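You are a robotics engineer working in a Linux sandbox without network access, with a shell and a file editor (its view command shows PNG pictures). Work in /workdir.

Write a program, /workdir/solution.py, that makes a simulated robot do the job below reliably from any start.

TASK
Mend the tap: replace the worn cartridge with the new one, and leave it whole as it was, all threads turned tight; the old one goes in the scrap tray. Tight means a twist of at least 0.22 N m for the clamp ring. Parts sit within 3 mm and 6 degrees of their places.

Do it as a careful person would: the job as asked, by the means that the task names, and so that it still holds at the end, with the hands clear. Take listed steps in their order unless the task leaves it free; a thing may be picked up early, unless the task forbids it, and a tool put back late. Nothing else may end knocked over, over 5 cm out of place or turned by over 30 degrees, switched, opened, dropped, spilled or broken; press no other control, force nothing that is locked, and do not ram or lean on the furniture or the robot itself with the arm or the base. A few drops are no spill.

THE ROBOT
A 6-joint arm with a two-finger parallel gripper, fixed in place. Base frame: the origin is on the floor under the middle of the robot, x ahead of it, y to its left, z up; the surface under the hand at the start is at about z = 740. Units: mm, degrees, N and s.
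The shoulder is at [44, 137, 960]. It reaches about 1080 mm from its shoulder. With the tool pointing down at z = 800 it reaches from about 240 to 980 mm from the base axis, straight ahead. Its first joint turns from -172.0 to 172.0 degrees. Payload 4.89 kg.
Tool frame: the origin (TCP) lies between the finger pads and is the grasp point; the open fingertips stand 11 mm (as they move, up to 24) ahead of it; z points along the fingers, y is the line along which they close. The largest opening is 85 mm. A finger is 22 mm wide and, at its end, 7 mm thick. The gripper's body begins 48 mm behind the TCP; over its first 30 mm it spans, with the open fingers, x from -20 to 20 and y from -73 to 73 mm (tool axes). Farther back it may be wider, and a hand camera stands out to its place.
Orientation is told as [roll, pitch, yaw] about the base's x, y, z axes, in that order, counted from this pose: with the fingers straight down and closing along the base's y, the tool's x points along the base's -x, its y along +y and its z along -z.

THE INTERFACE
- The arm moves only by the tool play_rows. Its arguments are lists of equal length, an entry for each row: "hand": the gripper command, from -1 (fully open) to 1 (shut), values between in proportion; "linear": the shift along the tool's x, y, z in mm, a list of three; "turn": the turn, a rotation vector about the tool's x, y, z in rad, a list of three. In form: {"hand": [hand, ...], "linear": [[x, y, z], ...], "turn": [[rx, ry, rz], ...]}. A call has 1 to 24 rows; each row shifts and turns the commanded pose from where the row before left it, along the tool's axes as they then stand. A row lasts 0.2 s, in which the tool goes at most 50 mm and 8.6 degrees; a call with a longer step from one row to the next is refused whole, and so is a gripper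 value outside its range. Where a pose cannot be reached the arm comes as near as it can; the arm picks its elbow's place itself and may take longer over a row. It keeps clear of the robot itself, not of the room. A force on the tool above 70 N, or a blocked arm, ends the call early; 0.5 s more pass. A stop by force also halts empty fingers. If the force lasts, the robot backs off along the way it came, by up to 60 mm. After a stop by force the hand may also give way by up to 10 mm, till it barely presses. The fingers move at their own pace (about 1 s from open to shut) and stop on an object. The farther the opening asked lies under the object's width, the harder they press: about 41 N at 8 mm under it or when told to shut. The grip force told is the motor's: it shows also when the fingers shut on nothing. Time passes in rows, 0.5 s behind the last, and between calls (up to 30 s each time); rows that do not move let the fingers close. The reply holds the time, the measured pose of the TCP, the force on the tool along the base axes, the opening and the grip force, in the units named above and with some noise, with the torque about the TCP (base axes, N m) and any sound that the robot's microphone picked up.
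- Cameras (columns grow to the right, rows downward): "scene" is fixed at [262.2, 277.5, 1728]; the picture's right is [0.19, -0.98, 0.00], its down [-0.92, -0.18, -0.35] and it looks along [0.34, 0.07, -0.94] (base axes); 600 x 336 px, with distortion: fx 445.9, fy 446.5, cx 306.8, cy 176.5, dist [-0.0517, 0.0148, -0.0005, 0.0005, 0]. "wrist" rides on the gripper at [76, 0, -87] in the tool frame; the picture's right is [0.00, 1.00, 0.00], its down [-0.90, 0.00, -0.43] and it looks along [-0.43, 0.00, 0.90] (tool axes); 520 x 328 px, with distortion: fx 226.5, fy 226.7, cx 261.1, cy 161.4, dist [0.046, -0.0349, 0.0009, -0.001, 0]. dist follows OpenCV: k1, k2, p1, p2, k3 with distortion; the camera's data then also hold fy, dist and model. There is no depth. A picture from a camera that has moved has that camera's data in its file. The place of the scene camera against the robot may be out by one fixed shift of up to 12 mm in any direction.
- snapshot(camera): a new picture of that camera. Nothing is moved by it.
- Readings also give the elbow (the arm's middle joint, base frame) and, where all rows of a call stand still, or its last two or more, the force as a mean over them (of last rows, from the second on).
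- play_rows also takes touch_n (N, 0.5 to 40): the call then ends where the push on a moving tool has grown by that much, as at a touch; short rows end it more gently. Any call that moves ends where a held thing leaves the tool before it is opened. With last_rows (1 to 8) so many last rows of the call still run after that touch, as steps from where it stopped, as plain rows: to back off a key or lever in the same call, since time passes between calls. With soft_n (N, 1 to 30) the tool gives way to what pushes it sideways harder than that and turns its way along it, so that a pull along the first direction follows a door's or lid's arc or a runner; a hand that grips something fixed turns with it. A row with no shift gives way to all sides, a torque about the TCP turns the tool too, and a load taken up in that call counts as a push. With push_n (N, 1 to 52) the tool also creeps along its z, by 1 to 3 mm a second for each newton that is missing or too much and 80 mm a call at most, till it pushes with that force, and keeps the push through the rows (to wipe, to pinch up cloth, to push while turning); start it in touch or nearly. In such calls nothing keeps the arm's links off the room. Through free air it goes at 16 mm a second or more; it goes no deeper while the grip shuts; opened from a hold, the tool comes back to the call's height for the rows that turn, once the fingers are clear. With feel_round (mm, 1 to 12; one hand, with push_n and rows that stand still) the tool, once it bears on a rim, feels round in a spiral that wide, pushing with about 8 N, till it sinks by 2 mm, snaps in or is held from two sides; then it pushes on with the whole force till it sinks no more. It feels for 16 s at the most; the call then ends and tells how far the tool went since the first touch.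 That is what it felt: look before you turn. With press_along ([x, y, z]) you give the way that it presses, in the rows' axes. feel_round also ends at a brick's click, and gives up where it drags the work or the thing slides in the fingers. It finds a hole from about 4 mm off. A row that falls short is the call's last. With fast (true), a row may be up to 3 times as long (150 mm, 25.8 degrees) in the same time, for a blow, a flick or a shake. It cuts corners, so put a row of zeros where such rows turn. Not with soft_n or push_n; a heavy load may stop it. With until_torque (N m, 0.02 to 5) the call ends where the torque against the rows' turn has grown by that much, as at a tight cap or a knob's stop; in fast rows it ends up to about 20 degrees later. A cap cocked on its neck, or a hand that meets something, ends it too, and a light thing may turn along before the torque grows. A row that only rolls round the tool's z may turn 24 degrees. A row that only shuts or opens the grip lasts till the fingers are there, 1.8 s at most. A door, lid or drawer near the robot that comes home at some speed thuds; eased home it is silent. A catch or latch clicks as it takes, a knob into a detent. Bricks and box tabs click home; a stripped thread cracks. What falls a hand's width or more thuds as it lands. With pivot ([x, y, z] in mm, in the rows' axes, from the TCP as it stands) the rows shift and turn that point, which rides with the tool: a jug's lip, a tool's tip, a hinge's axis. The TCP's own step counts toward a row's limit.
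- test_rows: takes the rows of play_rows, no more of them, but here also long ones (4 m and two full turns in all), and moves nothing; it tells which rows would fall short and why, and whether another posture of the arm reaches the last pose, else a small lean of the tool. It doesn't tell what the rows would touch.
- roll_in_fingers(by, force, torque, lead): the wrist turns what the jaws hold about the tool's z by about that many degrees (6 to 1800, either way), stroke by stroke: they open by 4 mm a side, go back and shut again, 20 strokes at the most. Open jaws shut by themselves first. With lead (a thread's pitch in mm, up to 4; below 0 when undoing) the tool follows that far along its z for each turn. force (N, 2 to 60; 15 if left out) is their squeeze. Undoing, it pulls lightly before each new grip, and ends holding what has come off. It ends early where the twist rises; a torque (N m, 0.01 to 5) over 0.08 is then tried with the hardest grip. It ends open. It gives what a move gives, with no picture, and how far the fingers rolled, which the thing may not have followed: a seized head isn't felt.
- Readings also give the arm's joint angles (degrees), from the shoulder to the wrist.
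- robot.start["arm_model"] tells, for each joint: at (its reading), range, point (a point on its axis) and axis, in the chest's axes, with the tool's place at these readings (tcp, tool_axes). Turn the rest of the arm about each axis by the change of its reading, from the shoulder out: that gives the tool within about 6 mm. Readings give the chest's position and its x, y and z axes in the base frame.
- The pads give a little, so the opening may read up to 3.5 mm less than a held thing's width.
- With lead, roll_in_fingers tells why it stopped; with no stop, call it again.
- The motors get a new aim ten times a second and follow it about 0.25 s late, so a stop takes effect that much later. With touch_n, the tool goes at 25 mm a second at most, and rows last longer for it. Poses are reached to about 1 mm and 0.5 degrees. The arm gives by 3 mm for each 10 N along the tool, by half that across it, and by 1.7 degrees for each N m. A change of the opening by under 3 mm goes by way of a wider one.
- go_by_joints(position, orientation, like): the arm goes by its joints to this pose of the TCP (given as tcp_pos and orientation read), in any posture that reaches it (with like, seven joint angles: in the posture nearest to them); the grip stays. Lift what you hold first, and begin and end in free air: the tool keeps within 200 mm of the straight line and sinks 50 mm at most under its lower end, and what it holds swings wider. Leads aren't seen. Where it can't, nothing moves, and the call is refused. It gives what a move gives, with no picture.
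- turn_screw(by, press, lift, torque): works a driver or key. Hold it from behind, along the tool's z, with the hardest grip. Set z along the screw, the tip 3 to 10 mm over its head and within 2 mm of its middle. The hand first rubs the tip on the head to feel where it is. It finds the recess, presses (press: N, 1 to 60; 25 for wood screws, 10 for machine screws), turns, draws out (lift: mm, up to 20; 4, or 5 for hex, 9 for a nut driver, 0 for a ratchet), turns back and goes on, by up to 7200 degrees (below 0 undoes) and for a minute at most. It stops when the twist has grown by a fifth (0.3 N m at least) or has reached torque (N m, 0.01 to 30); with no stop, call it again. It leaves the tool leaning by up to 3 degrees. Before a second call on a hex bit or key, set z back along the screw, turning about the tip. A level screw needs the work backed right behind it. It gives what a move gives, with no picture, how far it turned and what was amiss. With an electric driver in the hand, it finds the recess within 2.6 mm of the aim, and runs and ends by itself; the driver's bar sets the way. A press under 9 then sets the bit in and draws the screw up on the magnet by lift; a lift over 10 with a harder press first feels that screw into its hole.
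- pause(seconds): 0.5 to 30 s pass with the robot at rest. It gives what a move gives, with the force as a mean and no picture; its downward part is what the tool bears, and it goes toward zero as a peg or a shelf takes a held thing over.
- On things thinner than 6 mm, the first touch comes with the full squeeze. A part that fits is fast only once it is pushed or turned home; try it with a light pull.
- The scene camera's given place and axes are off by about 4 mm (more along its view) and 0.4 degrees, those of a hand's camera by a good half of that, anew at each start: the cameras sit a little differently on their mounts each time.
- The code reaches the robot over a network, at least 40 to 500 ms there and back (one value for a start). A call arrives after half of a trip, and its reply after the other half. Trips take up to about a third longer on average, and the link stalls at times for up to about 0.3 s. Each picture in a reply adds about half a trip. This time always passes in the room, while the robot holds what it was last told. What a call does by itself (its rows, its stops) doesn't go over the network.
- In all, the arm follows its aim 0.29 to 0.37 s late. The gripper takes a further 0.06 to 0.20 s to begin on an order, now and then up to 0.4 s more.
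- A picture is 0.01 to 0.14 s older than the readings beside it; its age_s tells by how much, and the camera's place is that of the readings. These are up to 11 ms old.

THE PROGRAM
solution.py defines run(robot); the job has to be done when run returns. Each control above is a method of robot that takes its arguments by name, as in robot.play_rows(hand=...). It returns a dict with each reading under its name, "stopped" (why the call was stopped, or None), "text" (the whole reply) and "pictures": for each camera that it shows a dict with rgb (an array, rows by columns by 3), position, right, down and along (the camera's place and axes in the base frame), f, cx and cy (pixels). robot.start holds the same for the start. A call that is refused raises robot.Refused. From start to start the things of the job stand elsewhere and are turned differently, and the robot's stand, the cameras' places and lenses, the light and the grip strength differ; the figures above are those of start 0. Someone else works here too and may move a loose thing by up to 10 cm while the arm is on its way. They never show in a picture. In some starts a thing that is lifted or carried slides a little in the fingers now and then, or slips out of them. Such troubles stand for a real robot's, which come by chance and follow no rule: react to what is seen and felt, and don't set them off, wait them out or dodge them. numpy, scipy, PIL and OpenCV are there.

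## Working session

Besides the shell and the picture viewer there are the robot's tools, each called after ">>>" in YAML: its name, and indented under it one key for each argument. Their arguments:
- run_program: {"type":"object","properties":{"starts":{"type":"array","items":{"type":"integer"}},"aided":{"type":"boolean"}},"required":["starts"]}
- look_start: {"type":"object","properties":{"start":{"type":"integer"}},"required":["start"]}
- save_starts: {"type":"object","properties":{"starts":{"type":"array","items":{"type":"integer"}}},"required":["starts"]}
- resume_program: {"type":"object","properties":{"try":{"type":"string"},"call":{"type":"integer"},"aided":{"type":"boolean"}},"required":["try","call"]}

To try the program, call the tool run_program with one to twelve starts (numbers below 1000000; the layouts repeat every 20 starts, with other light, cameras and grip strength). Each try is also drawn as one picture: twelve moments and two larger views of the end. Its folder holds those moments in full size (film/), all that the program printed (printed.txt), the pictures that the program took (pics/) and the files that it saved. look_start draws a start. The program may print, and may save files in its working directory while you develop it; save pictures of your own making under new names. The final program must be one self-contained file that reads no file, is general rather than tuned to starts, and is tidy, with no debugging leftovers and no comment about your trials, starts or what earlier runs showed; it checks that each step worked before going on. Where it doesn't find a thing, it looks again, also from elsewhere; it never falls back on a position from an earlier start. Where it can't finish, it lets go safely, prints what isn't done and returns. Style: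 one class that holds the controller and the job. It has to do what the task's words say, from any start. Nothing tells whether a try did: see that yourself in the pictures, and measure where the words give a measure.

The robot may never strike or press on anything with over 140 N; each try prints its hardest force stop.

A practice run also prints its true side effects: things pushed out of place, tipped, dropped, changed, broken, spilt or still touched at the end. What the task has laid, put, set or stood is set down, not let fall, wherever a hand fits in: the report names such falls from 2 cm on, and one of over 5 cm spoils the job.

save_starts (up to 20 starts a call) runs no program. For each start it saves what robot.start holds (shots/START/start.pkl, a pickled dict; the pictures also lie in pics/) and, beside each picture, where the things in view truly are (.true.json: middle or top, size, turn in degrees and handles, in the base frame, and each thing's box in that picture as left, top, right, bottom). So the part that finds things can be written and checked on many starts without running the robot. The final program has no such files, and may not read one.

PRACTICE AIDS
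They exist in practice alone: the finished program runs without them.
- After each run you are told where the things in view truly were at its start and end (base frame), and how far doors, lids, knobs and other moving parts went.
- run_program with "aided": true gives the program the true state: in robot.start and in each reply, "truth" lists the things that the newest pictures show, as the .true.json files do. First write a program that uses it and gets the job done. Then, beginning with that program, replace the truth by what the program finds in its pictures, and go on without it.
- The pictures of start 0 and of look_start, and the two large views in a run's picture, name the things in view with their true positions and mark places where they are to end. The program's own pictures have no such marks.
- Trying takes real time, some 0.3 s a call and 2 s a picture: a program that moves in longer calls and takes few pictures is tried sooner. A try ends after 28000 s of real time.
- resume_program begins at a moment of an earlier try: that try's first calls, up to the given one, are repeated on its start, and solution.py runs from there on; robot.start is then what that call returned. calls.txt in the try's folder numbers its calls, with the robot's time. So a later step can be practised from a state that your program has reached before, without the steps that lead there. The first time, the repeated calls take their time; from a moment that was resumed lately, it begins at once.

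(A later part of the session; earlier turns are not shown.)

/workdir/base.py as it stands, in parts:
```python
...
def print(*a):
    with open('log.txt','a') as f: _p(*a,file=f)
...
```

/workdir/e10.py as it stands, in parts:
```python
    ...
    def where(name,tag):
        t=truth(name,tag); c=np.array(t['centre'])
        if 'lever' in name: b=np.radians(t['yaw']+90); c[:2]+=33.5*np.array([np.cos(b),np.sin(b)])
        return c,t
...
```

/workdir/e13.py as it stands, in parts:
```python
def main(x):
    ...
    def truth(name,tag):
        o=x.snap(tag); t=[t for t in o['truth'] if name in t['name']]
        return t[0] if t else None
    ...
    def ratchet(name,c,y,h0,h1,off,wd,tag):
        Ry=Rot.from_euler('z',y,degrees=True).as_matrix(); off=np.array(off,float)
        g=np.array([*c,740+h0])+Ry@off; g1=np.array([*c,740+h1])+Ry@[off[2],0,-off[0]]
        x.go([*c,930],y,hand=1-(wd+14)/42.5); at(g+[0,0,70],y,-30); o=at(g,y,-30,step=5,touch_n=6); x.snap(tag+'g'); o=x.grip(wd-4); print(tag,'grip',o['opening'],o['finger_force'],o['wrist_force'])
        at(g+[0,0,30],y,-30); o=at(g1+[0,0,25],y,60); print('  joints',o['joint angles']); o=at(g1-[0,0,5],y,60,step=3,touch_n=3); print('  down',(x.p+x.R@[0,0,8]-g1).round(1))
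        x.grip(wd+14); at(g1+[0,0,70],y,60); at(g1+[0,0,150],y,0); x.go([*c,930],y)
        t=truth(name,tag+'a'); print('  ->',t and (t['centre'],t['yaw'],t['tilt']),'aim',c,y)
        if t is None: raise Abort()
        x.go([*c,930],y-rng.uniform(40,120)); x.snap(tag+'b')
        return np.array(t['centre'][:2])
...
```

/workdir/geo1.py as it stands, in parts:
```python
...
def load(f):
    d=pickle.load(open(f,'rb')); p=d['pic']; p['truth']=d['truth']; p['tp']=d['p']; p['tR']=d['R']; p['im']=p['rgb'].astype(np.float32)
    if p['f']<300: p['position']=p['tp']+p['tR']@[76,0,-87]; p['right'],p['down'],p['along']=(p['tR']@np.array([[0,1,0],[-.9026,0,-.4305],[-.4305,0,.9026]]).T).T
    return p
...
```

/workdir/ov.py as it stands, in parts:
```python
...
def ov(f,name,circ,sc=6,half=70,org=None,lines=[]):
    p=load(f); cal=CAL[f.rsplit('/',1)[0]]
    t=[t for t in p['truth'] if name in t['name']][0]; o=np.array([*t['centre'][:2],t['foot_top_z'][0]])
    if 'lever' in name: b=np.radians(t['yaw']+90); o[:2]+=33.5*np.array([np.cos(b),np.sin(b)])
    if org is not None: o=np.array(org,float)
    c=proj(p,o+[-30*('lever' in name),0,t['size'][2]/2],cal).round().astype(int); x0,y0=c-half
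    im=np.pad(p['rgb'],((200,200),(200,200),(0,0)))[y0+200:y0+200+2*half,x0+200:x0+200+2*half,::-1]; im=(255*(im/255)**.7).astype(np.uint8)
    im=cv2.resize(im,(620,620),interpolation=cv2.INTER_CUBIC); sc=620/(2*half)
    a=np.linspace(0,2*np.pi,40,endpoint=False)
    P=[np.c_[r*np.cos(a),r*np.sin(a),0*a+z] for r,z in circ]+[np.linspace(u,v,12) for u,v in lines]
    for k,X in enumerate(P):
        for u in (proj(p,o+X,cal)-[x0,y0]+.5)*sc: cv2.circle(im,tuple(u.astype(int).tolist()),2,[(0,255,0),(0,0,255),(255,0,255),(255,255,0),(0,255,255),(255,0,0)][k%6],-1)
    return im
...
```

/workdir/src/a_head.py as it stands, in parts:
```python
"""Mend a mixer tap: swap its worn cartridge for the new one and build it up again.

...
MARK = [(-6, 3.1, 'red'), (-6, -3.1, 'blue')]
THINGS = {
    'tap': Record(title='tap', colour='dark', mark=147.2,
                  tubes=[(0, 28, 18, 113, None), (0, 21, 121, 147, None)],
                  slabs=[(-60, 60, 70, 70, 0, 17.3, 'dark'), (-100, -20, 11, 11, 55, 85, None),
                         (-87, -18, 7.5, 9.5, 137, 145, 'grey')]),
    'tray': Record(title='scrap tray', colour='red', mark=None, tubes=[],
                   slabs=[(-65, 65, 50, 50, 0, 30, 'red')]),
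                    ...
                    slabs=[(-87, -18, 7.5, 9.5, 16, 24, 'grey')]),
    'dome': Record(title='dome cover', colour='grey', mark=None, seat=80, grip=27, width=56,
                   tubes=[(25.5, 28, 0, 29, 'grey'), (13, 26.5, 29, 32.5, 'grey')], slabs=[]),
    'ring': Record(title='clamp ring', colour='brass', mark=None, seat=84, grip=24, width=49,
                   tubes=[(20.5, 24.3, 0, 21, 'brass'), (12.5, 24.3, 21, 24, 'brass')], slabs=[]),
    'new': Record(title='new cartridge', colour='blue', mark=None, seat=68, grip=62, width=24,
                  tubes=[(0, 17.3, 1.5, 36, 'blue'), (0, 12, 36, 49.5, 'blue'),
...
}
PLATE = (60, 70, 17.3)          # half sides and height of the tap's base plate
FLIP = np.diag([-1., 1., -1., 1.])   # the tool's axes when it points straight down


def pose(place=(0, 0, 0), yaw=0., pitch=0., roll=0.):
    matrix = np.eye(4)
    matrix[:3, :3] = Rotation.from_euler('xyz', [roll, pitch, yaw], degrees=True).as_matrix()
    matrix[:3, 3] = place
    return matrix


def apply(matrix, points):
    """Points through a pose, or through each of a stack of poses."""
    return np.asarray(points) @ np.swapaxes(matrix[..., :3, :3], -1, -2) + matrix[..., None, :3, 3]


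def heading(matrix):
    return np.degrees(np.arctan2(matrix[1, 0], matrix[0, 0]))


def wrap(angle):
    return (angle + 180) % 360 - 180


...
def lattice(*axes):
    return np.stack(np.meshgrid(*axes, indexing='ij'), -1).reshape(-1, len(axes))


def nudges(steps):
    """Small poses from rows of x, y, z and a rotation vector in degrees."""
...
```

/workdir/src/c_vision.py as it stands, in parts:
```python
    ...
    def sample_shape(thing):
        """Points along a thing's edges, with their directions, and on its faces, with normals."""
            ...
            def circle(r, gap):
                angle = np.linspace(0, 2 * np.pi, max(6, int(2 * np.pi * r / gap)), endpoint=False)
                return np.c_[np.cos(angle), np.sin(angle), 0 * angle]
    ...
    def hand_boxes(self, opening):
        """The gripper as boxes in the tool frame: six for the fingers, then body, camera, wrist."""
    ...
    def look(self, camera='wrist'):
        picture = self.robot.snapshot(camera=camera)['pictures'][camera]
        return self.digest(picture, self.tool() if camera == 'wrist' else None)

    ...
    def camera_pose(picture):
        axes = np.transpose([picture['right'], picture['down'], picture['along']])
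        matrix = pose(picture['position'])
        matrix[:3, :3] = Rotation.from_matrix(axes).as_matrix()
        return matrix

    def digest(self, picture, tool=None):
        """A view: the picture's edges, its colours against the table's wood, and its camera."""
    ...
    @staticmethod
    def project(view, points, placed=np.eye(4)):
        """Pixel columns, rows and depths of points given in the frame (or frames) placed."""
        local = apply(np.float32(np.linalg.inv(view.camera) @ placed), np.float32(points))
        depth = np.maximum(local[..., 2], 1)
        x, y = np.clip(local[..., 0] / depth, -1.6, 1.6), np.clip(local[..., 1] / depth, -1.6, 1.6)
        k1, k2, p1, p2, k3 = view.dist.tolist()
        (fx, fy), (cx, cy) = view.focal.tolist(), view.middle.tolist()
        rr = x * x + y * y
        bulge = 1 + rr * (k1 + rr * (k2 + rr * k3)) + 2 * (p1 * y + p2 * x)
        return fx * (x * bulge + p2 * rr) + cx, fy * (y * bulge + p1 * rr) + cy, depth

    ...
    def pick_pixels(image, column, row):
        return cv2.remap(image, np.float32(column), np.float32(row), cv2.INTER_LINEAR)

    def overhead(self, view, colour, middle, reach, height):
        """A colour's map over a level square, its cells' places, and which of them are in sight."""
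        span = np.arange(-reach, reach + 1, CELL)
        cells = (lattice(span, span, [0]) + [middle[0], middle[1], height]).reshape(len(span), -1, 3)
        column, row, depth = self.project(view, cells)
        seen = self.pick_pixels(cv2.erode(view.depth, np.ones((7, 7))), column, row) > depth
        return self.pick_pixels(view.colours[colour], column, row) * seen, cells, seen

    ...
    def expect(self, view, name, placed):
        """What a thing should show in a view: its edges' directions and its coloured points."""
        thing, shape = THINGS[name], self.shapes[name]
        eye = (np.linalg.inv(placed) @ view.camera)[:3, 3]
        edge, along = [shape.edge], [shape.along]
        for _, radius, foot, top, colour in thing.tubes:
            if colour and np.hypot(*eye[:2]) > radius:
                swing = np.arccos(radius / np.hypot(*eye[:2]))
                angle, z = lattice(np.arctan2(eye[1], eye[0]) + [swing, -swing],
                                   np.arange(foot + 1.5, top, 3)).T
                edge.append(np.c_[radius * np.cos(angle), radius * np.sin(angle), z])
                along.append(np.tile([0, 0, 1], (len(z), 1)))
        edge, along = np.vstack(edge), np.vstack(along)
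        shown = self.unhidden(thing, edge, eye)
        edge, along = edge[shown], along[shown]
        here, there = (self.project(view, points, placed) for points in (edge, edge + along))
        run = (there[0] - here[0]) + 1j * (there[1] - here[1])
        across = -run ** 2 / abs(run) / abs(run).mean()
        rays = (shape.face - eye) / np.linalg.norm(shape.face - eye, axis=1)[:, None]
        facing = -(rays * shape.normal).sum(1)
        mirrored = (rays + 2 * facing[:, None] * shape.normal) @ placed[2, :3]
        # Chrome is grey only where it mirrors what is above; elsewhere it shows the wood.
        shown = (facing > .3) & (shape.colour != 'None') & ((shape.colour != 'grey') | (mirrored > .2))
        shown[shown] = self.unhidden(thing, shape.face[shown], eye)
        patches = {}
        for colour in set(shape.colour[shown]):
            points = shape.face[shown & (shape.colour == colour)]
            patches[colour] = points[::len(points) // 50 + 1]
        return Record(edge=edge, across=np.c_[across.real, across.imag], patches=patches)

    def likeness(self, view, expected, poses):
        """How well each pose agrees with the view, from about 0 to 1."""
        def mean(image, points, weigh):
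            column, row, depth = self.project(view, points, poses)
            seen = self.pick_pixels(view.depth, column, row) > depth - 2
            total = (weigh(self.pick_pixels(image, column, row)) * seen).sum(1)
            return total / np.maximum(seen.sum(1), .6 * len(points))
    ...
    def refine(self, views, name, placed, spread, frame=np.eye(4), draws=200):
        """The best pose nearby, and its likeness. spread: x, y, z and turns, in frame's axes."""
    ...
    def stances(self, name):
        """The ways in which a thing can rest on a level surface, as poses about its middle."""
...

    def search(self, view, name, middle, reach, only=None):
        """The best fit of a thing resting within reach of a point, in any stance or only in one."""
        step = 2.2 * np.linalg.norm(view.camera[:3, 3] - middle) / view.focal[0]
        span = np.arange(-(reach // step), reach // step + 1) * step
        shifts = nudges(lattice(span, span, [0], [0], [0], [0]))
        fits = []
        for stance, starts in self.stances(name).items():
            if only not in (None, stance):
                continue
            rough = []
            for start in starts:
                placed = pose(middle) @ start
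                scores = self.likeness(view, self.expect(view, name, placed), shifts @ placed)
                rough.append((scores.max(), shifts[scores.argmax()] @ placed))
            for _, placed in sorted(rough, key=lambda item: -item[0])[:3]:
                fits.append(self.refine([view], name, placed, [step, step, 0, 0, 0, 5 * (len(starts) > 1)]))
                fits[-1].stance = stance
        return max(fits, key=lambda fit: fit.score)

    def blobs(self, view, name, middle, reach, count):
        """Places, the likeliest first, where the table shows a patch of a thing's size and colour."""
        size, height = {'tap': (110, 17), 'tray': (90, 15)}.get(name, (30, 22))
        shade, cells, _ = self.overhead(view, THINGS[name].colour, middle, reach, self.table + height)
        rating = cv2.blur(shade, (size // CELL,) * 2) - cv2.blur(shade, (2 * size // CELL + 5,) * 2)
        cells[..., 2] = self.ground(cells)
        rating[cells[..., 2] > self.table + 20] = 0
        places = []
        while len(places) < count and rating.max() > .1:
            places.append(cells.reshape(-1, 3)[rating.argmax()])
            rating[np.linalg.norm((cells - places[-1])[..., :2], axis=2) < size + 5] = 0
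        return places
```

```bash
cd /workdir && python3 - <<'EOF'
s=open('src/a_head.py').read()
s=s.replace("""PLATE = (60, 70, 17.3)          # half sides and height of the tap's base plate
FLIP = np.diag([-1., 1., -1., 1.])   # the tool's axes when it points straight down
""","""PLATE = (60, 70, 17.3)              # half sides and height of the tap's base plate
FLIP = np.diag([-1., 1., -1., 1.])  # the tool's axes when it points straight down
GIVE = np.array([.15, .15, .3])     # the arm's give along the tool's axes, mm per N
CELL, MAP = 4, 520                  # cell size and half side of the maps of the table
CLEAR, HIGH = 190, 340              # TCP heights over the table: clear of the tap, and of all things
PITCH, THREAD = 1.5, 1080           # the clamp ring's thread: mm a turn, and degrees in all
TIGHT, SNUG = .3, .45               # N m: the twist the ring must bear, and the twist put on it
""")
open('src/a_head.py','w').write(s)
s=open('src/c_vision.py').read()
s=s.replace("across = -run ** 2 / abs(run) / abs(run).mean()","across = -run ** 2 / (abs(run) * abs(run).mean() + 1e-9)")
a=s.index("    def search(self"); b=s.index("    def blobs(self")
s=s[:a]+'''    def search(self, view, name, middle, reach, stances=None):
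        """Fits of a thing resting within reach of a point: one for each stance, the best first."""
        step = 2.2 * np.linalg.norm(view.camera[:3, 3] - middle) / view.focal[0]
        span = np.arange(-(reach // step), reach // step + 1) * step
        steps = lattice(span, span, [0], [0], [0], [0])
        if name not in ('tap', 'tray'):
            steps[:, 2] = np.minimum(self.ground(middle + steps[:, :3]), self.table + 20) - middle[2]
        shifts = nudges(steps)
        fits = []
        for stance, starts in (stances or self.stances(name)).items():
            rough = []
            for start in starts:
                placed = pose(middle) @ start
                scores = self.likeness(view, self.expect(view, name, placed), shifts @ placed)
                rough.append((scores.max(), shifts[scores.argmax()] @ placed))
            spread = [step, step, 0, 0, 0, 5 * (name in ('lever', 'tray', 'tap') or stance == 'lying')]
            fits.append(max((self.refine([view], name, placed, spread)
                             for _, placed in sorted(rough, key=lambda item: -item[0])[:3]),
                            key=lambda fit: fit.score))
            fits[-1].stance = stance
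        return sorted(fits, key=lambda fit: -fit.score)

'''+s[b:]
s=s.replace("""        cells[..., 2] = self.ground(cells)
        rating[cells[..., 2] > self.table + 20] = 0
""","""        rating[self.ground(cells) > self.table + 20] = 0
        cells[..., 2] = self.table
""")
open('src/c_vision.py','w').write(s)
EOF
cat > src/b_motion.py <<'EOF'
class TapMender:
    """The controller and the job. A step that goes wrong raises RuntimeError and is tried anew."""

    def __init__(self, robot):
        self.robot = robot
        self.last = robot.start     # the newest readings
        self.aim = self.felt_aim()  # the commanded pose: x, y, z, yaw, pitch, roll
        self.asked = 85.            # the commanded opening
        self.mount = np.linalg.inv(self.tool()) @ self.camera_pose(robot.start['pictures']['wrist'])
        self.shapes = {name: self.sample_shape(thing) for name, thing in THINGS.items()}
        self.table = 740.
        self.tap = None             # the pose of the tap's plate
        self.relief = None          # map of the heights of big things that stay where they are
        self.bare = None            # map of the distances to whatever isn't bare table
        self.places = {}            # the loose things, as last seen or put down
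        self.held = None            # the name of the part in the fingers
        self.in_hand = None         # its pose in the tool frame

    # ------------------------------------------------------------------ motion

    def tool(self):
        roll, pitch, yaw = self.last['orientation']
        return pose(self.last['tcp_pos'], yaw, pitch, roll) @ FLIP

    def felt_aim(self):
        """The commanded pose that the readings imply. Its yaw follows the last joint past 180."""
        roll, pitch, yaw = self.last['orientation']
        joints, axes = self.last['joint angles'], self.tool()[:3, :3]
        yaw += 360 * round((joints[0] - joints[-1] - yaw) / 360)
        return np.r_[self.last['tcp_pos'] - axes @ (GIVE * (self.last['wrist_force'] @ axes)),
                     yaw, pitch, roll]

    @staticmethod
    def as_aim(tool):
        """A tool pose as an aim, with the yaw that the last joint can take at that place."""
        roll, pitch, yaw = Rotation.from_matrix((tool @ FLIP)[:3, :3]).as_euler('xyz', degrees=True)
        easy = np.degrees(np.arctan2(tool[1, 3], tool[0, 3])) - 8
        return np.r_[tool[:3, 3], easy + wrap(yaw - easy), pitch, roll]

    def rows(self, aims):
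        """The rows that lead from the commanded pose through these aims."""
        poses = [pose(aim[:3], *aim[3:]) @ FLIP for aim in [self.aim, *aims]]
        steps = np.array([np.linalg.inv(a) @ b for a, b in zip(poses, poses[1:])])
        return {'hand': [1 - self.asked / 42.5] * len(steps), 'linear': steps[:, :3, 3].tolist(),
                'turn': Rotation.from_matrix(steps[:, :3, :3]).as_rotvec().tolist()}

    def reachable(self, *tools):
        aims = [self.aim]
        for tool in tools:
            goal = self.as_aim(tool)
            aims += list(np.linspace(aims[-1], goal, int(abs(goal - aims[-1])[3] // 120) + 2)[1:])
        try:
            return 'fall short' not in self.robot.test_rows(**self.rows(aims[1:]))['text']
        except self.robot.Refused:
            return False

    def play(self, aims, **options):
        """Run through aims. Tells whether a touch or a twist that was asked for ended the way."""
        for first in range(0, len(aims), 24):
            part = aims[first:first + 24]
            self.last = self.robot.play_rows(**self.rows(part), **options)
            stop = self.last['stopped'] or ''
            if 'out of reach' in self.last['text']:
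                stop = 'a pose is out of reach'
            # The arm's own error would add up over many calls, so the readings are blended in.
            self.aim = part[-1] + (self.felt_aim() - part[-1]) * (1 if stop or 'push_n' in options else .3)
            if self.held and (self.last['finger_force'] < 2 or self.last['opening'] < 5
                              or 'left the tool' in stop):
                lost, self.held = self.held, None
                self.places.pop(lost, None)
                raise RuntimeError(f'the {THINGS[lost].title} slipped out of the fingers')
            if stop and ('asked' in stop or 'push_n' in options):
                return True
            if stop:
                raise RuntimeError(f'the arm was stopped ({stop})')
        return False

    def move(self, tool, step=None, **options):
        """Go straight to a tool pose, easing out at the end."""
        step = step or (30 if self.held else 45)
        way = self.as_aim(tool) - self.aim
        length = np.linalg.norm(way[:3])
        count = int(max(length / step, np.linalg.norm(way[3:]) / 8)) + 1
        shares = list(np.arange(1, count) / count)
        if length / count > 6:
            shares += [1 - rest / length for rest in (14, 4, 1) if rest < .7 * length / count]
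        return self.play([self.aim + share * way for share in shares + [1]], **options)

    def rise(self, height):
        """Go straight up to this height over the table, if the TCP is lower."""
        lift = self.table + height - self.aim[2]
        if lift > 3:
            self.move(pose(self.aim[:3] + [0, 0, lift], *self.aim[3:]) @ FLIP)

    def travel(self, tool):
        """Go to a tool pose over the top of whatever stands in between."""
        goal = self.as_aim(tool)
        for height in (CLEAR, HIGH):
            ends = [np.r_[aim[:2], max(aim[2], self.table + height), aim[3:]] for aim in (self.aim, goal)]
            way = [pose(aim[:3], *aim[3:]) @ FLIP for aim in np.linspace(*ends, 8)]
            if self.relief is None or self.clearance(way[1:-1], self.asked, loose=False) > 8:
                break
        if np.linalg.norm((goal - self.aim)[:2]) > 12 or abs(goal - self.aim)[3:].max() > 12:
            self.rise(height)
            self.move(way[-1])
        if abs(goal - self.aim).max() > 1:
            self.move(tool)

    def view_from(self, place, height, yaw):
        """A picture with the TCP over a place, or as near to it as the arm reaches."""
        place = np.r_[place[:2], self.table + height]
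        yaw = self.as_aim(pose(place, yaw) @ FLIP)[3]
        yaw -= np.sign(yaw) * 20 * (abs(yaw - np.degrees(np.arctan2(place[1], place[0])) + 8) > 160)
        for _ in range(8):
            if self.reachable(pose(place, yaw) @ FLIP):
                self.travel(pose(place, yaw) @ FLIP)
                break
            distance = np.linalg.norm(place[:2])
            place[:2] *= 1 + 35 * np.sign(600 - distance) / distance
        return self.look()

    def fingers(self, opening):
        self.asked = float(np.clip(opening, 0, 85))
        self.play([self.aim])

    def let_go(self, opening):
        """Take the load off the arm and open the fingers."""
        self.held = None
        self.play([np.r_[self.last['tcp_pos'], self.aim[3:]]])
        self.fingers(opening)

    def press(self, force, rows=5, **options):
        self.play([self.aim] * rows, push_n=force, **options)

    def twist(self, angle, step, lead=0., **options):
        """Turn about the upright tool axis, anticlockwise from above, following a thread's lead."""
        way = np.array([0, 0, lead * angle / 360, angle, 0, 0])
        count = int(np.ceil(abs(angle) / step))
        return self.play([self.aim + way * (i + 1) / count for i in range(count)], **options)

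EOF
cat > src/d_scene.py <<'EOF'
    # --------------------------------------------------------------- the place

    def find_tap(self):
        """Find the tap in the scene picture or else by looking round, and confirm it from above."""
        yaw = self.aim[3]
        round_trip = [550 * np.array([np.cos(a), np.sin(a)]) for a in np.radians([30, -20, -70, 80])]
        for place in [None] + round_trip:
            views = [self.look('scene')]
            if place is not None:
                views.append(self.view_from(place, HIGH, np.degrees(np.arctan2(place[1], place[0]))))
            leads = [self.search(view, 'tap', blob, 45)[0] for view in views
                     for blob in self.blobs(view, 'tap', (200, 0), 1000, 5)
                     if 300 < np.linalg.norm(blob[:2]) < 1000]
            for lead in sorted(leads, key=lambda fit: -fit.score)[:2]:
                view = self.view_from(lead.pose[:3, 3], HIGH, heading(lead.pose))
                fit = self.search(view, 'tap', lead.pose[:3, 3], 45)[0]
                if fit.score > .6 and self.mark_pixels(view, fit.pose) is not None:
                    self.tap = fit.pose
                    return
        raise RuntimeError('the tap was not found')

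    def mark_pixels(self, view, tap):
        """The middles of the red and the blue mark on the lever, or None if they don't show."""
        red, green, blue = cv2.split(view.rgb)
        rows, columns = np.indices(red.shape)
        u, v, depth = self.project(view, [(x, y, THINGS['tap'].mark) for x, y, _ in MARK], tap)
        near = np.hypot(columns - u.mean(), rows - v.mean()) < 14 * view.focal[0] / depth[0]
        pixels = []
        for colour, shade in (('red', red - np.maximum(green, blue) - abs(green - blue) / 2),
                              ('blue', blue - red)):
            if (view.colours[colour] * near).max() < .15:
                return None
            weight = np.clip(shade * near / (shade * near).max() - .3, 0, .4)
            pixels.append(ndimage.center_of_mass(weight)[::-1])
        return np.array(pixels) if np.dot(pixels[0] - np.array(pixels[1]), [u[0] - u[1], v[0] - v[1]]) > 0 else None

    def plate_pixels(self, view, tap, reach):
        """Points of the plate's top edge, the pixels where they show, and the normals there."""
        sides = np.repeat([[1, 0, 0], [-1, 0, 0], [0, 1, 0], [0, -1, 0]], 25, axis=0)
        along = np.cross([0, 0, 1], sides)
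        points = (sides + along * np.tile(np.linspace(-.9, .9, 25), 4)[:, None] + [0, 0, 1]) * PLATE
        here, there = (np.transpose(self.project(view, p, tap)[:2]) for p in (points, points + along))
        normals = (there - here)[:, ::-1] * [-1, 1] / np.linalg.norm(there - here, axis=1)[:, None]
        offsets = np.arange(-reach - 3, reach + 3.1, .25)
        strip = self.pick_pixels(view.rgb, *np.moveaxis(here[:, None] + offsets[:, None] * normals[:, None], -1, 0))
        warmth = 1.5 * strip[..., 0] - strip[..., 2]
        rise = (np.roll(warmth, -3, 1) - np.roll(warmth, 3, 1)) * (abs(offsets) <= reach)
        peak = np.clip(rise.argmax(1), 10, len(offsets) - 11)
        inner, outer = (strip[np.arange(len(peak)), peak + shift] for shift in (-10, 10))
        weight = np.maximum(rise - rise.max(1)[:, None] / 2, 0) * (abs(offsets - offsets[peak, None]) < 2)
        eye = (np.linalg.inv(tap) @ view.camera)[:3, 3]
        good = ((((eye - points) * sides).sum(1) < 0) & (outer[:, 0] > 1.25 * outer[:, 2])
                & (inner[:, 0] < 1.2 * inner[:, 2] + 3) & (inner[:, 0] < .65 * outer[:, 0])
                & (inner[:, 0] > 0) & (weight.sum(1) > 0))
        shift = (weight[good] @ offsets) / weight[good].sum(1)
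        return points[good], here[good] + shift[:, None] * normals[good], normals[good]

    def calibrate(self, views):
        """Fit the tap's pose and the hand camera's mount to the plate's edges and the lever's mark."""
        mount, tap = self.mount, self.tap
        mark = [(x, y, THINGS['tap'].mark) for x, y, _ in MARK]

        def adopt(change):
            self.mount = mount @ nudges(change[None, :6])[0]
            self.tap = tap @ pose(change[6:9], change[9])
            for view in views:
                view.camera = view.tool @ self.mount

        def misfit(change, sightings):
            adopt(change)
            terms = [change * [.03, .03, .03, .3, .3, .3, 0, 0, .5, 0]]
            for view, (points, pixels, normals), spots in sightings:
                terms.append(((self.exact(view, apply(self.tap, points)) - pixels) * normals).sum(1))
                if spots is not None:
                    terms.append(2 * (self.exact(view, apply(self.tap, mark)) - spots).ravel())
            return np.concatenate(terms)

        change = np.zeros(10)
        for reach in (9, 4, 2):
            sightings = [(view, self.plate_pixels(view, self.tap, reach), self.mark_pixels(view, self.tap))
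                         for view in views]
            fit = optimize.least_squares(misfit, change, args=(sightings,), loss='soft_l1', f_scale=.3)
            change = fit.x
            adopt(change)
        if len(fit.fun) < 100 or np.median(abs(fit.fun)) > .4:
            self.mount, self.tap = mount, None
            raise RuntimeError('the tap could not be measured')
        self.table = self.tap[2, 3]

    def measure_tap(self):
        """Find the tap and measure it, and the hand's camera with it, from several sides."""
        self.find_tap()
        sight = (self.mount @ [0, 0, 190, 1])[:3]
        views = []
        for yaw, pitch in ((0, 0), (-80, 0), (-80, 20), (0, -20), (80, 0)):
            tool = self.tap @ pose((0, 0, 90), yaw, pitch) @ FLIP @ pose(-sight)
            if self.reachable(tool):
                self.move(tool)
                views.append(self.look())
        self.calibrate(views)

    def look_round(self):
        """Pictures of the table from high up, from one place after another."""
        for place in apply(self.tap, [(0, 0, 0), (-20, -220, 0), (-190, 0, 0), (-20, 220, 0)]):
            yield self.view_from(place, HIGH, heading(self.tap))

    def survey(self):
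        """Map the bare table and the big things on it, and find the tray and the new cartridge."""
        views = list(self.look_round())
        wood = np.any([self.overhead(view, 'wood', self.tap[:2, 3], MAP, self.table)[0] > .5
                       for view in views], axis=0)
        self.bare = CELL * ndimage.distance_transform_edt(~ndimage.binary_opening(~wood))
        span = np.arange(-MAP, MAP + 1, CELL)
        cells = (lattice(span, span) + self.tap[:2, 3])
        # The tap and the tray are big too, but their shapes are known.
        known = np.linalg.norm(cells - self.tap[:2, 3], axis=1).reshape(wood.shape) < 105
        for view in views:
            red = self.overhead(view, 'red', self.tap[:2, 3], MAP, self.table)[0] > .5
            known |= ndimage.binary_dilation(ndimage.binary_opening(red, iterations=3), iterations=2) & ~wood
        core = CELL * ndimage.distance_transform_edt(~wood & ~known) > 28
        big = CELL * ndimage.distance_transform_edt(~core) <= 28
        self.relief = np.minimum(2 * CELL * ndimage.distance_transform_edt(big), 280)
        for name in ('tray', 'new'):
            fits = self.sightings(views, name)
            if fits:
                self.places[name] = fits[0]
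            else:
                self.locate(name)

    def map_at(self, image, places):
        cell = np.round((places[..., :2] - self.tap[:2, 3] + MAP) / CELL).astype(int)
        return image[tuple(np.moveaxis(np.clip(cell, 0, len(image) - 1), -1, 0))]

    def inside(self, placed, places, half_sides):
        """Which places lie over a rectangle about a pose."""
        return (abs(((places - placed[:3, 3]) @ placed[:3, :3])[..., :2]) < half_sides).all(-1)

    def ground(self, places):
        """The height of what a thing would rest on at these places."""
        height = np.zeros(places.shape[:-1])
        if self.relief is not None:
            height = np.maximum(self.map_at(self.relief, places) - 16, 0)
            height = np.where(self.inside(self.tap, places, PLATE[:2]), 18, height)
        if 'tray' in self.places:
            height = np.where(self.inside(self.places['tray'].pose, places, (62, 47)), 4, height)
        return self.table + height

    def obstacles(self, loose, without):
        """Points on the surfaces of the things that are in the way."""
        rows, columns = np.nonzero((self.relief > 0) & (np.indices(self.relief.shape).sum(0) % 2 == 0))
        clouds = [np.c_[rows * CELL - MAP, columns * CELL - MAP, self.relief[rows, columns]] + self.tap[:3, 3]]
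        if loose:
            tap = self.shapes['tap']
            clouds.append(apply(self.tap, np.vstack([tap.face[tap.face[:, 2] < 115], tap.edge[tap.edge[:, 2] < 115]])))
            for name, found in self.places.items():
                shape = self.shapes[name]
                if name != without:
                    clouds.append(apply(found.pose, shape.edge if name == 'tray' else shape.face))
        return spatial.cKDTree(np.vstack(clouds))

    def hand_points(self, opening):
        """Points on the surfaces of the gripper and of the part in it, in the tool frame."""
        clouds = []
        for low, high in self.hand_boxes(opening):
            gap = 8 if high[2] > -30 else 16
            points = lattice(*(np.linspace(a, b, int((b - a) / gap) + 2) for a, b in zip(low, high)))
            clouds.append(points[((points == low) | (points == high)).any(1)])
        if self.held:
            clouds.append(apply(self.in_hand, self.shapes[self.held].face[::3]))
        return np.vstack(clouds)

    def clearance(self, tools, opening, loose=True, without=None):
        return self.clearances([tools], opening, loose, without)[0]

    def clearances(self, ways, opening, loose=True, without=None):
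        """For each list of tool poses, how near the hand comes to an obstacle (40 at the most)."""
        tree, points = self.obstacles(loose, without), self.hand_points(opening)
        return np.array([min(tree.query(apply(np.array(tools), points), distance_upper_bound=40)[0].min(), 40)
                         for tools in ways])

    def choose(self, ways, opening, enough, without=None):
        """Of lists of tool poses, given the likeliest first, a reachable one with room enough."""
        room = np.minimum(self.clearances(ways, opening, without=without), enough)
        for index in np.argsort(-np.round(room / 2), kind='stable')[:25]:
            first = ways[index][0]
            over = pose((0, 0, max(self.table + CLEAR - first[2, 3], 0))) @ first
            if self.reachable(over, *ways[index]):
                return ways[index], room[index]
        raise RuntimeError('no way within reach was found')

    def spots(self, margin):
        """Places on the bare table this far from anything else, the nearest to the tap first."""
        span = np.arange(-320, 321, 20)
        places = apply(self.tap, lattice(span, span, [0]))
        distance = np.linalg.norm(places[:, :2], axis=1)
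        free = (self.map_at(self.bare, places) > margin) & (distance > 380) & (distance < 880)
        for name, found in self.places.items():
            if name != self.held:
                points = apply(found.pose, self.shapes[name].edge[::4])
                free &= spatial.distance.cdist(places[:, :2], points[:, :2]).min(1) > margin
        cost = np.linalg.norm(places - self.tap[:3, 3], axis=1) + .2 * distance
        return places[free][np.argsort(cost[free])]

    # ------------------------------------------------------------ loose things

    def sightings(self, views, name, middle=None, reach=MAP):
        """Fits of a thing wherever these views show its colour, the best first."""
        middle = self.tap[:3, 3] if middle is None else middle
        fits = [self.search(view, name, blob, 55 if name == 'lever' else 30)[0]
                for view in views for blob in self.blobs(view, name, middle, reach, 6)
                if not self.accounted(blob, name)]
        return sorted((fit for fit in fits if fit.score > .4), key=lambda fit: -fit.score)

    def accounted(self, place, name):
        """Whether another part is known to stand at this place."""
        return any(np.linalg.norm((apply(found.pose, self.shapes[other].face) - place)[:, :2], axis=1).min() < 8
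                   for other, found in self.places.items() if other not in (name, 'tray'))

    def inspect(self, name, lead):
        """Look closely at a lead. Gives the view, and the fit if the thing is really there."""
        place = np.r_[lead.pose[:2, 3], self.table]
        yaw = heading(lead.pose) if name == 'lever' else heading(self.tap)
        view = self.view_from(place, CLEAR, yaw)
        if lead.stance == 'upright':
            same = {'upright': [pose(yaw=heading(lead.pose))]}
            fit = self.search(view, name, place, 20, same)[0]
            if fit.score > SURE[name] and np.linalg.norm(fit.pose[:2, 3] - place[:2]) < 8:
                return view, fit
        fits = self.search(view, name, place, 40)
        if fits[0].score < .42:
            return view, None
        place = fits[0].pose[:3, 3]
        views = [view, self.view_from(place, CLEAR, self.aim[3] - 110 * np.sign(-self.last['joint angles'][-1] + .01))]
        for fit in fits:
            vars(fit).update(vars(self.refine(views, name, fit.pose, [2, 2, 2, 5, 5, 5], draws=600)))
        fit = max(fits, key=lambda fit: fit.score)
        return view, fit if fit.score > .5 else None

    def locate(self, name):
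        """Where a loose thing is now: it is looked for at its last place, near it, then all round."""
        def leads():
            if name in self.places:
                last = self.places[name]
                yield last
                yield from self.sightings([view], name, last.pose[:3, 3], 160)[:2]
            views = list(self.look_round())
            yield from self.sightings(views, name)[:4]
            yield from self.sightings([self.look('scene')], name)[:2]

        for lead in leads():
            view, fit = self.inspect(name, lead)
            if fit:
                self.places[name] = fit
                return fit
        self.places.pop(name, None)
        raise RuntimeError(f'the {THINGS[name].title} was not found')

EOF
python3 - <<'EOF'
s=open('/workdir/src/c_vision.py').read()
s=s.replace("local = apply(np.float32(np.linalg.inv(view.camera) @ placed), np.float32(points))","local = apply((np.linalg.inv(view.camera) @ placed).astype(kind), np.asarray(points, kind))").replace("def project(view, points, placed=np.eye(4)):","def project(view, points, placed=np.eye(4), kind=np.float32):")
open('/workdir/src/c_vision.py','w').write(s)
s=open('/workdir/src/d_scene.py').read()
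s=s.replace("""                terms.append(((self.exact(view, apply(self.tap, points)) - pixels) * normals).sum(1))
                if spots is not None:
                    terms.append(2 * (self.exact(view, apply(self.tap, mark)) - spots).ravel())
""","""                shown = np.transpose(self.project(view, [*points, *mark], self.tap, float)[:2])
                terms.append(((shown[:-2] - pixels) * normals).sum(1))
                if spots is not None:
                    terms.append(2 * (shown[-2:] - spots).ravel())
""")
open('/workdir/src/d_scene.py','w').write(s)
EOF
cat > vt.py <<'EOF'
import pickle,glob,time,sys,os
exec(''.join(open(f).read() for f in sorted(glob.glob('src/[a-e]_*.py'))))
np.set_printoptions(suppress=True,linewidth=200,precision=2)
M0=pose((76,0,-87)); M0[:3,:3]=Rotation.from_matrix(np.array([[0,1,0],[-.9026,0,-.4305],[-.4305,0,.9026]]).T).as_matrix()
v=TapMender(Record(start=pickle.load(open('shots/0/start.pkl','rb'))))
NAME={'new cartridge':'new','worn cartridge':'worn','dome cover':'dome','clamp ring':'ring','tap lever':'lever','scrap tray':'tray'}
def get(f):
    d=pickle.load(open(f,'rb')); v.last={'opening':d['opening']}
    T=np.eye(4); T[:3,:3]=d['R']; T[:3,3]=d['p']; w=v.digest(d['pic'],T if d['pic']['f']<300 else None)
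    w.truth={}
    for t in d['truth'] or []:
        if t['name'] in NAME:
            n=NAME[t['name']]; c=np.array([*t['centre'][:2],t['foot_top_z'][0]]); yaw=t['yaw']+90*(n!='tray')
            if n=='lever': c[:2]+=33.5*np.array([np.cos(np.radians(yaw)),np.sin(np.radians(yaw))])*(1 if t['tilt']<90 else -1)
            w.truth[n]=Record(pose=pose(c,yaw),tilt=t['tilt'],centre=np.array(t['centre']))
    return w
def setup(d):
    v.relief=None; v.places={}; v.table=740.
    if os.path.exists(d+'/cal2.pkl'): v.mount,v.tap=pickle.load(open(d+'/cal2.pkl','rb')); v.table=v.tap[2,3]; return
    v.mount=M0@pose(np.random.randn(3)); v.tap=None; W=[get(f) for f in sorted(glob.glob(d+'/x_v?.pkl'))]; t=W[0].truth['dome'].pose; t[2,3]=740
    v.tap=t@pose([3,-3,0],1); v.calibrate(W); pickle.dump((v.mount,v.tap),open(d+'/cal2.pkl','wb')); return np.r_[(v.tap-t)[:3,3],heading(v.tap)-heading(t)]
def draw(w,name,P,half=60,txt=''):
    e=v.expect(w,name,P); u,r,d=v.project(w,e.edge,P); c=np.array([u.mean(),r.mean()]).astype(int); x0,y0=np.clip(c,0,[520,328])-half
    im=np.pad(w.rgb,((200,200),(200,200),(0,0)))[y0+200:y0+200+2*half,x0+200:x0+200+2*half,::-1]; im=cv2.resize((255*(im/255)**.7).astype(np.uint8),(372,372),interpolation=cv2.INTER_CUBIC); sc=372/(2*half)
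    seen=v.pick_pixels(w.depth,u[None],r[None])[0]>d-2
    for a,b,s in zip(u,r,seen): cv2.circle(im,(int((a-x0+.5)*sc),int((b-y0+.5)*sc)),1,(0,255,0) if s else (0,0,255),-1)
    cv2.putText(im,txt,(3,14),0,.5,(0,255,255),1); return im
def sheet(l,c=5):
    while len(l)%c: l.append(l[0]*0)
    cv2.imwrite('v/a.png',np.vstack([np.hstack(l[i:i+c]) for i in range(0,len(l),c)]))
EOF
cat > t.py <<'EOF'
from vt import *
E=[setup(d) for d in sorted(glob.glob('runs/01[236]_start*'))]
E=np.array([e for e in E if e is not None]); print(len(E),E.mean(0),E.std(0),abs(E).max(0))
setup('runs/013_start24'); L=[]
for tag in ('v1','v2','w0','d3','n3','t0'):
    w=get(f'runs/013_start24/x_{tag}.pkl'); im=(255*(w.rgb[...,::-1]/255)**.6).astype(np.uint8); m=(w.depth<8e3).astype(np.uint8); im[(m-cv2.erode(m,np.ones((3,3))))>0]=(0,255,0); L.append(im)
sheet(L,3)
EOF
time python3 t.py
```

```text
Traceback (most recent call last):
  File "/workdir/t.py", line 2, in <module>
    E=[setup(d) for d in sorted(glob.glob('runs/01[236]_start*'))]
       ~~~~~^^^
  File "/workdir/vt.py", line 21, in setup
    v.tap=t@pose([3,-3,0],1); v.calibrate(W); pickle.dump((v.mount,v.tap),open(d+'/cal2.pkl','wb')); return np.r_[(v.tap-t)[:3,3],heading(v.tap)-heading(t)]
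                              ~~~~~~~~~~~^^^
  File "<string>", line 587, in calibrate
RuntimeError: the tap could not be measured

real	0m58.618s
user	1m0.278s
sys	0m5.015s
```

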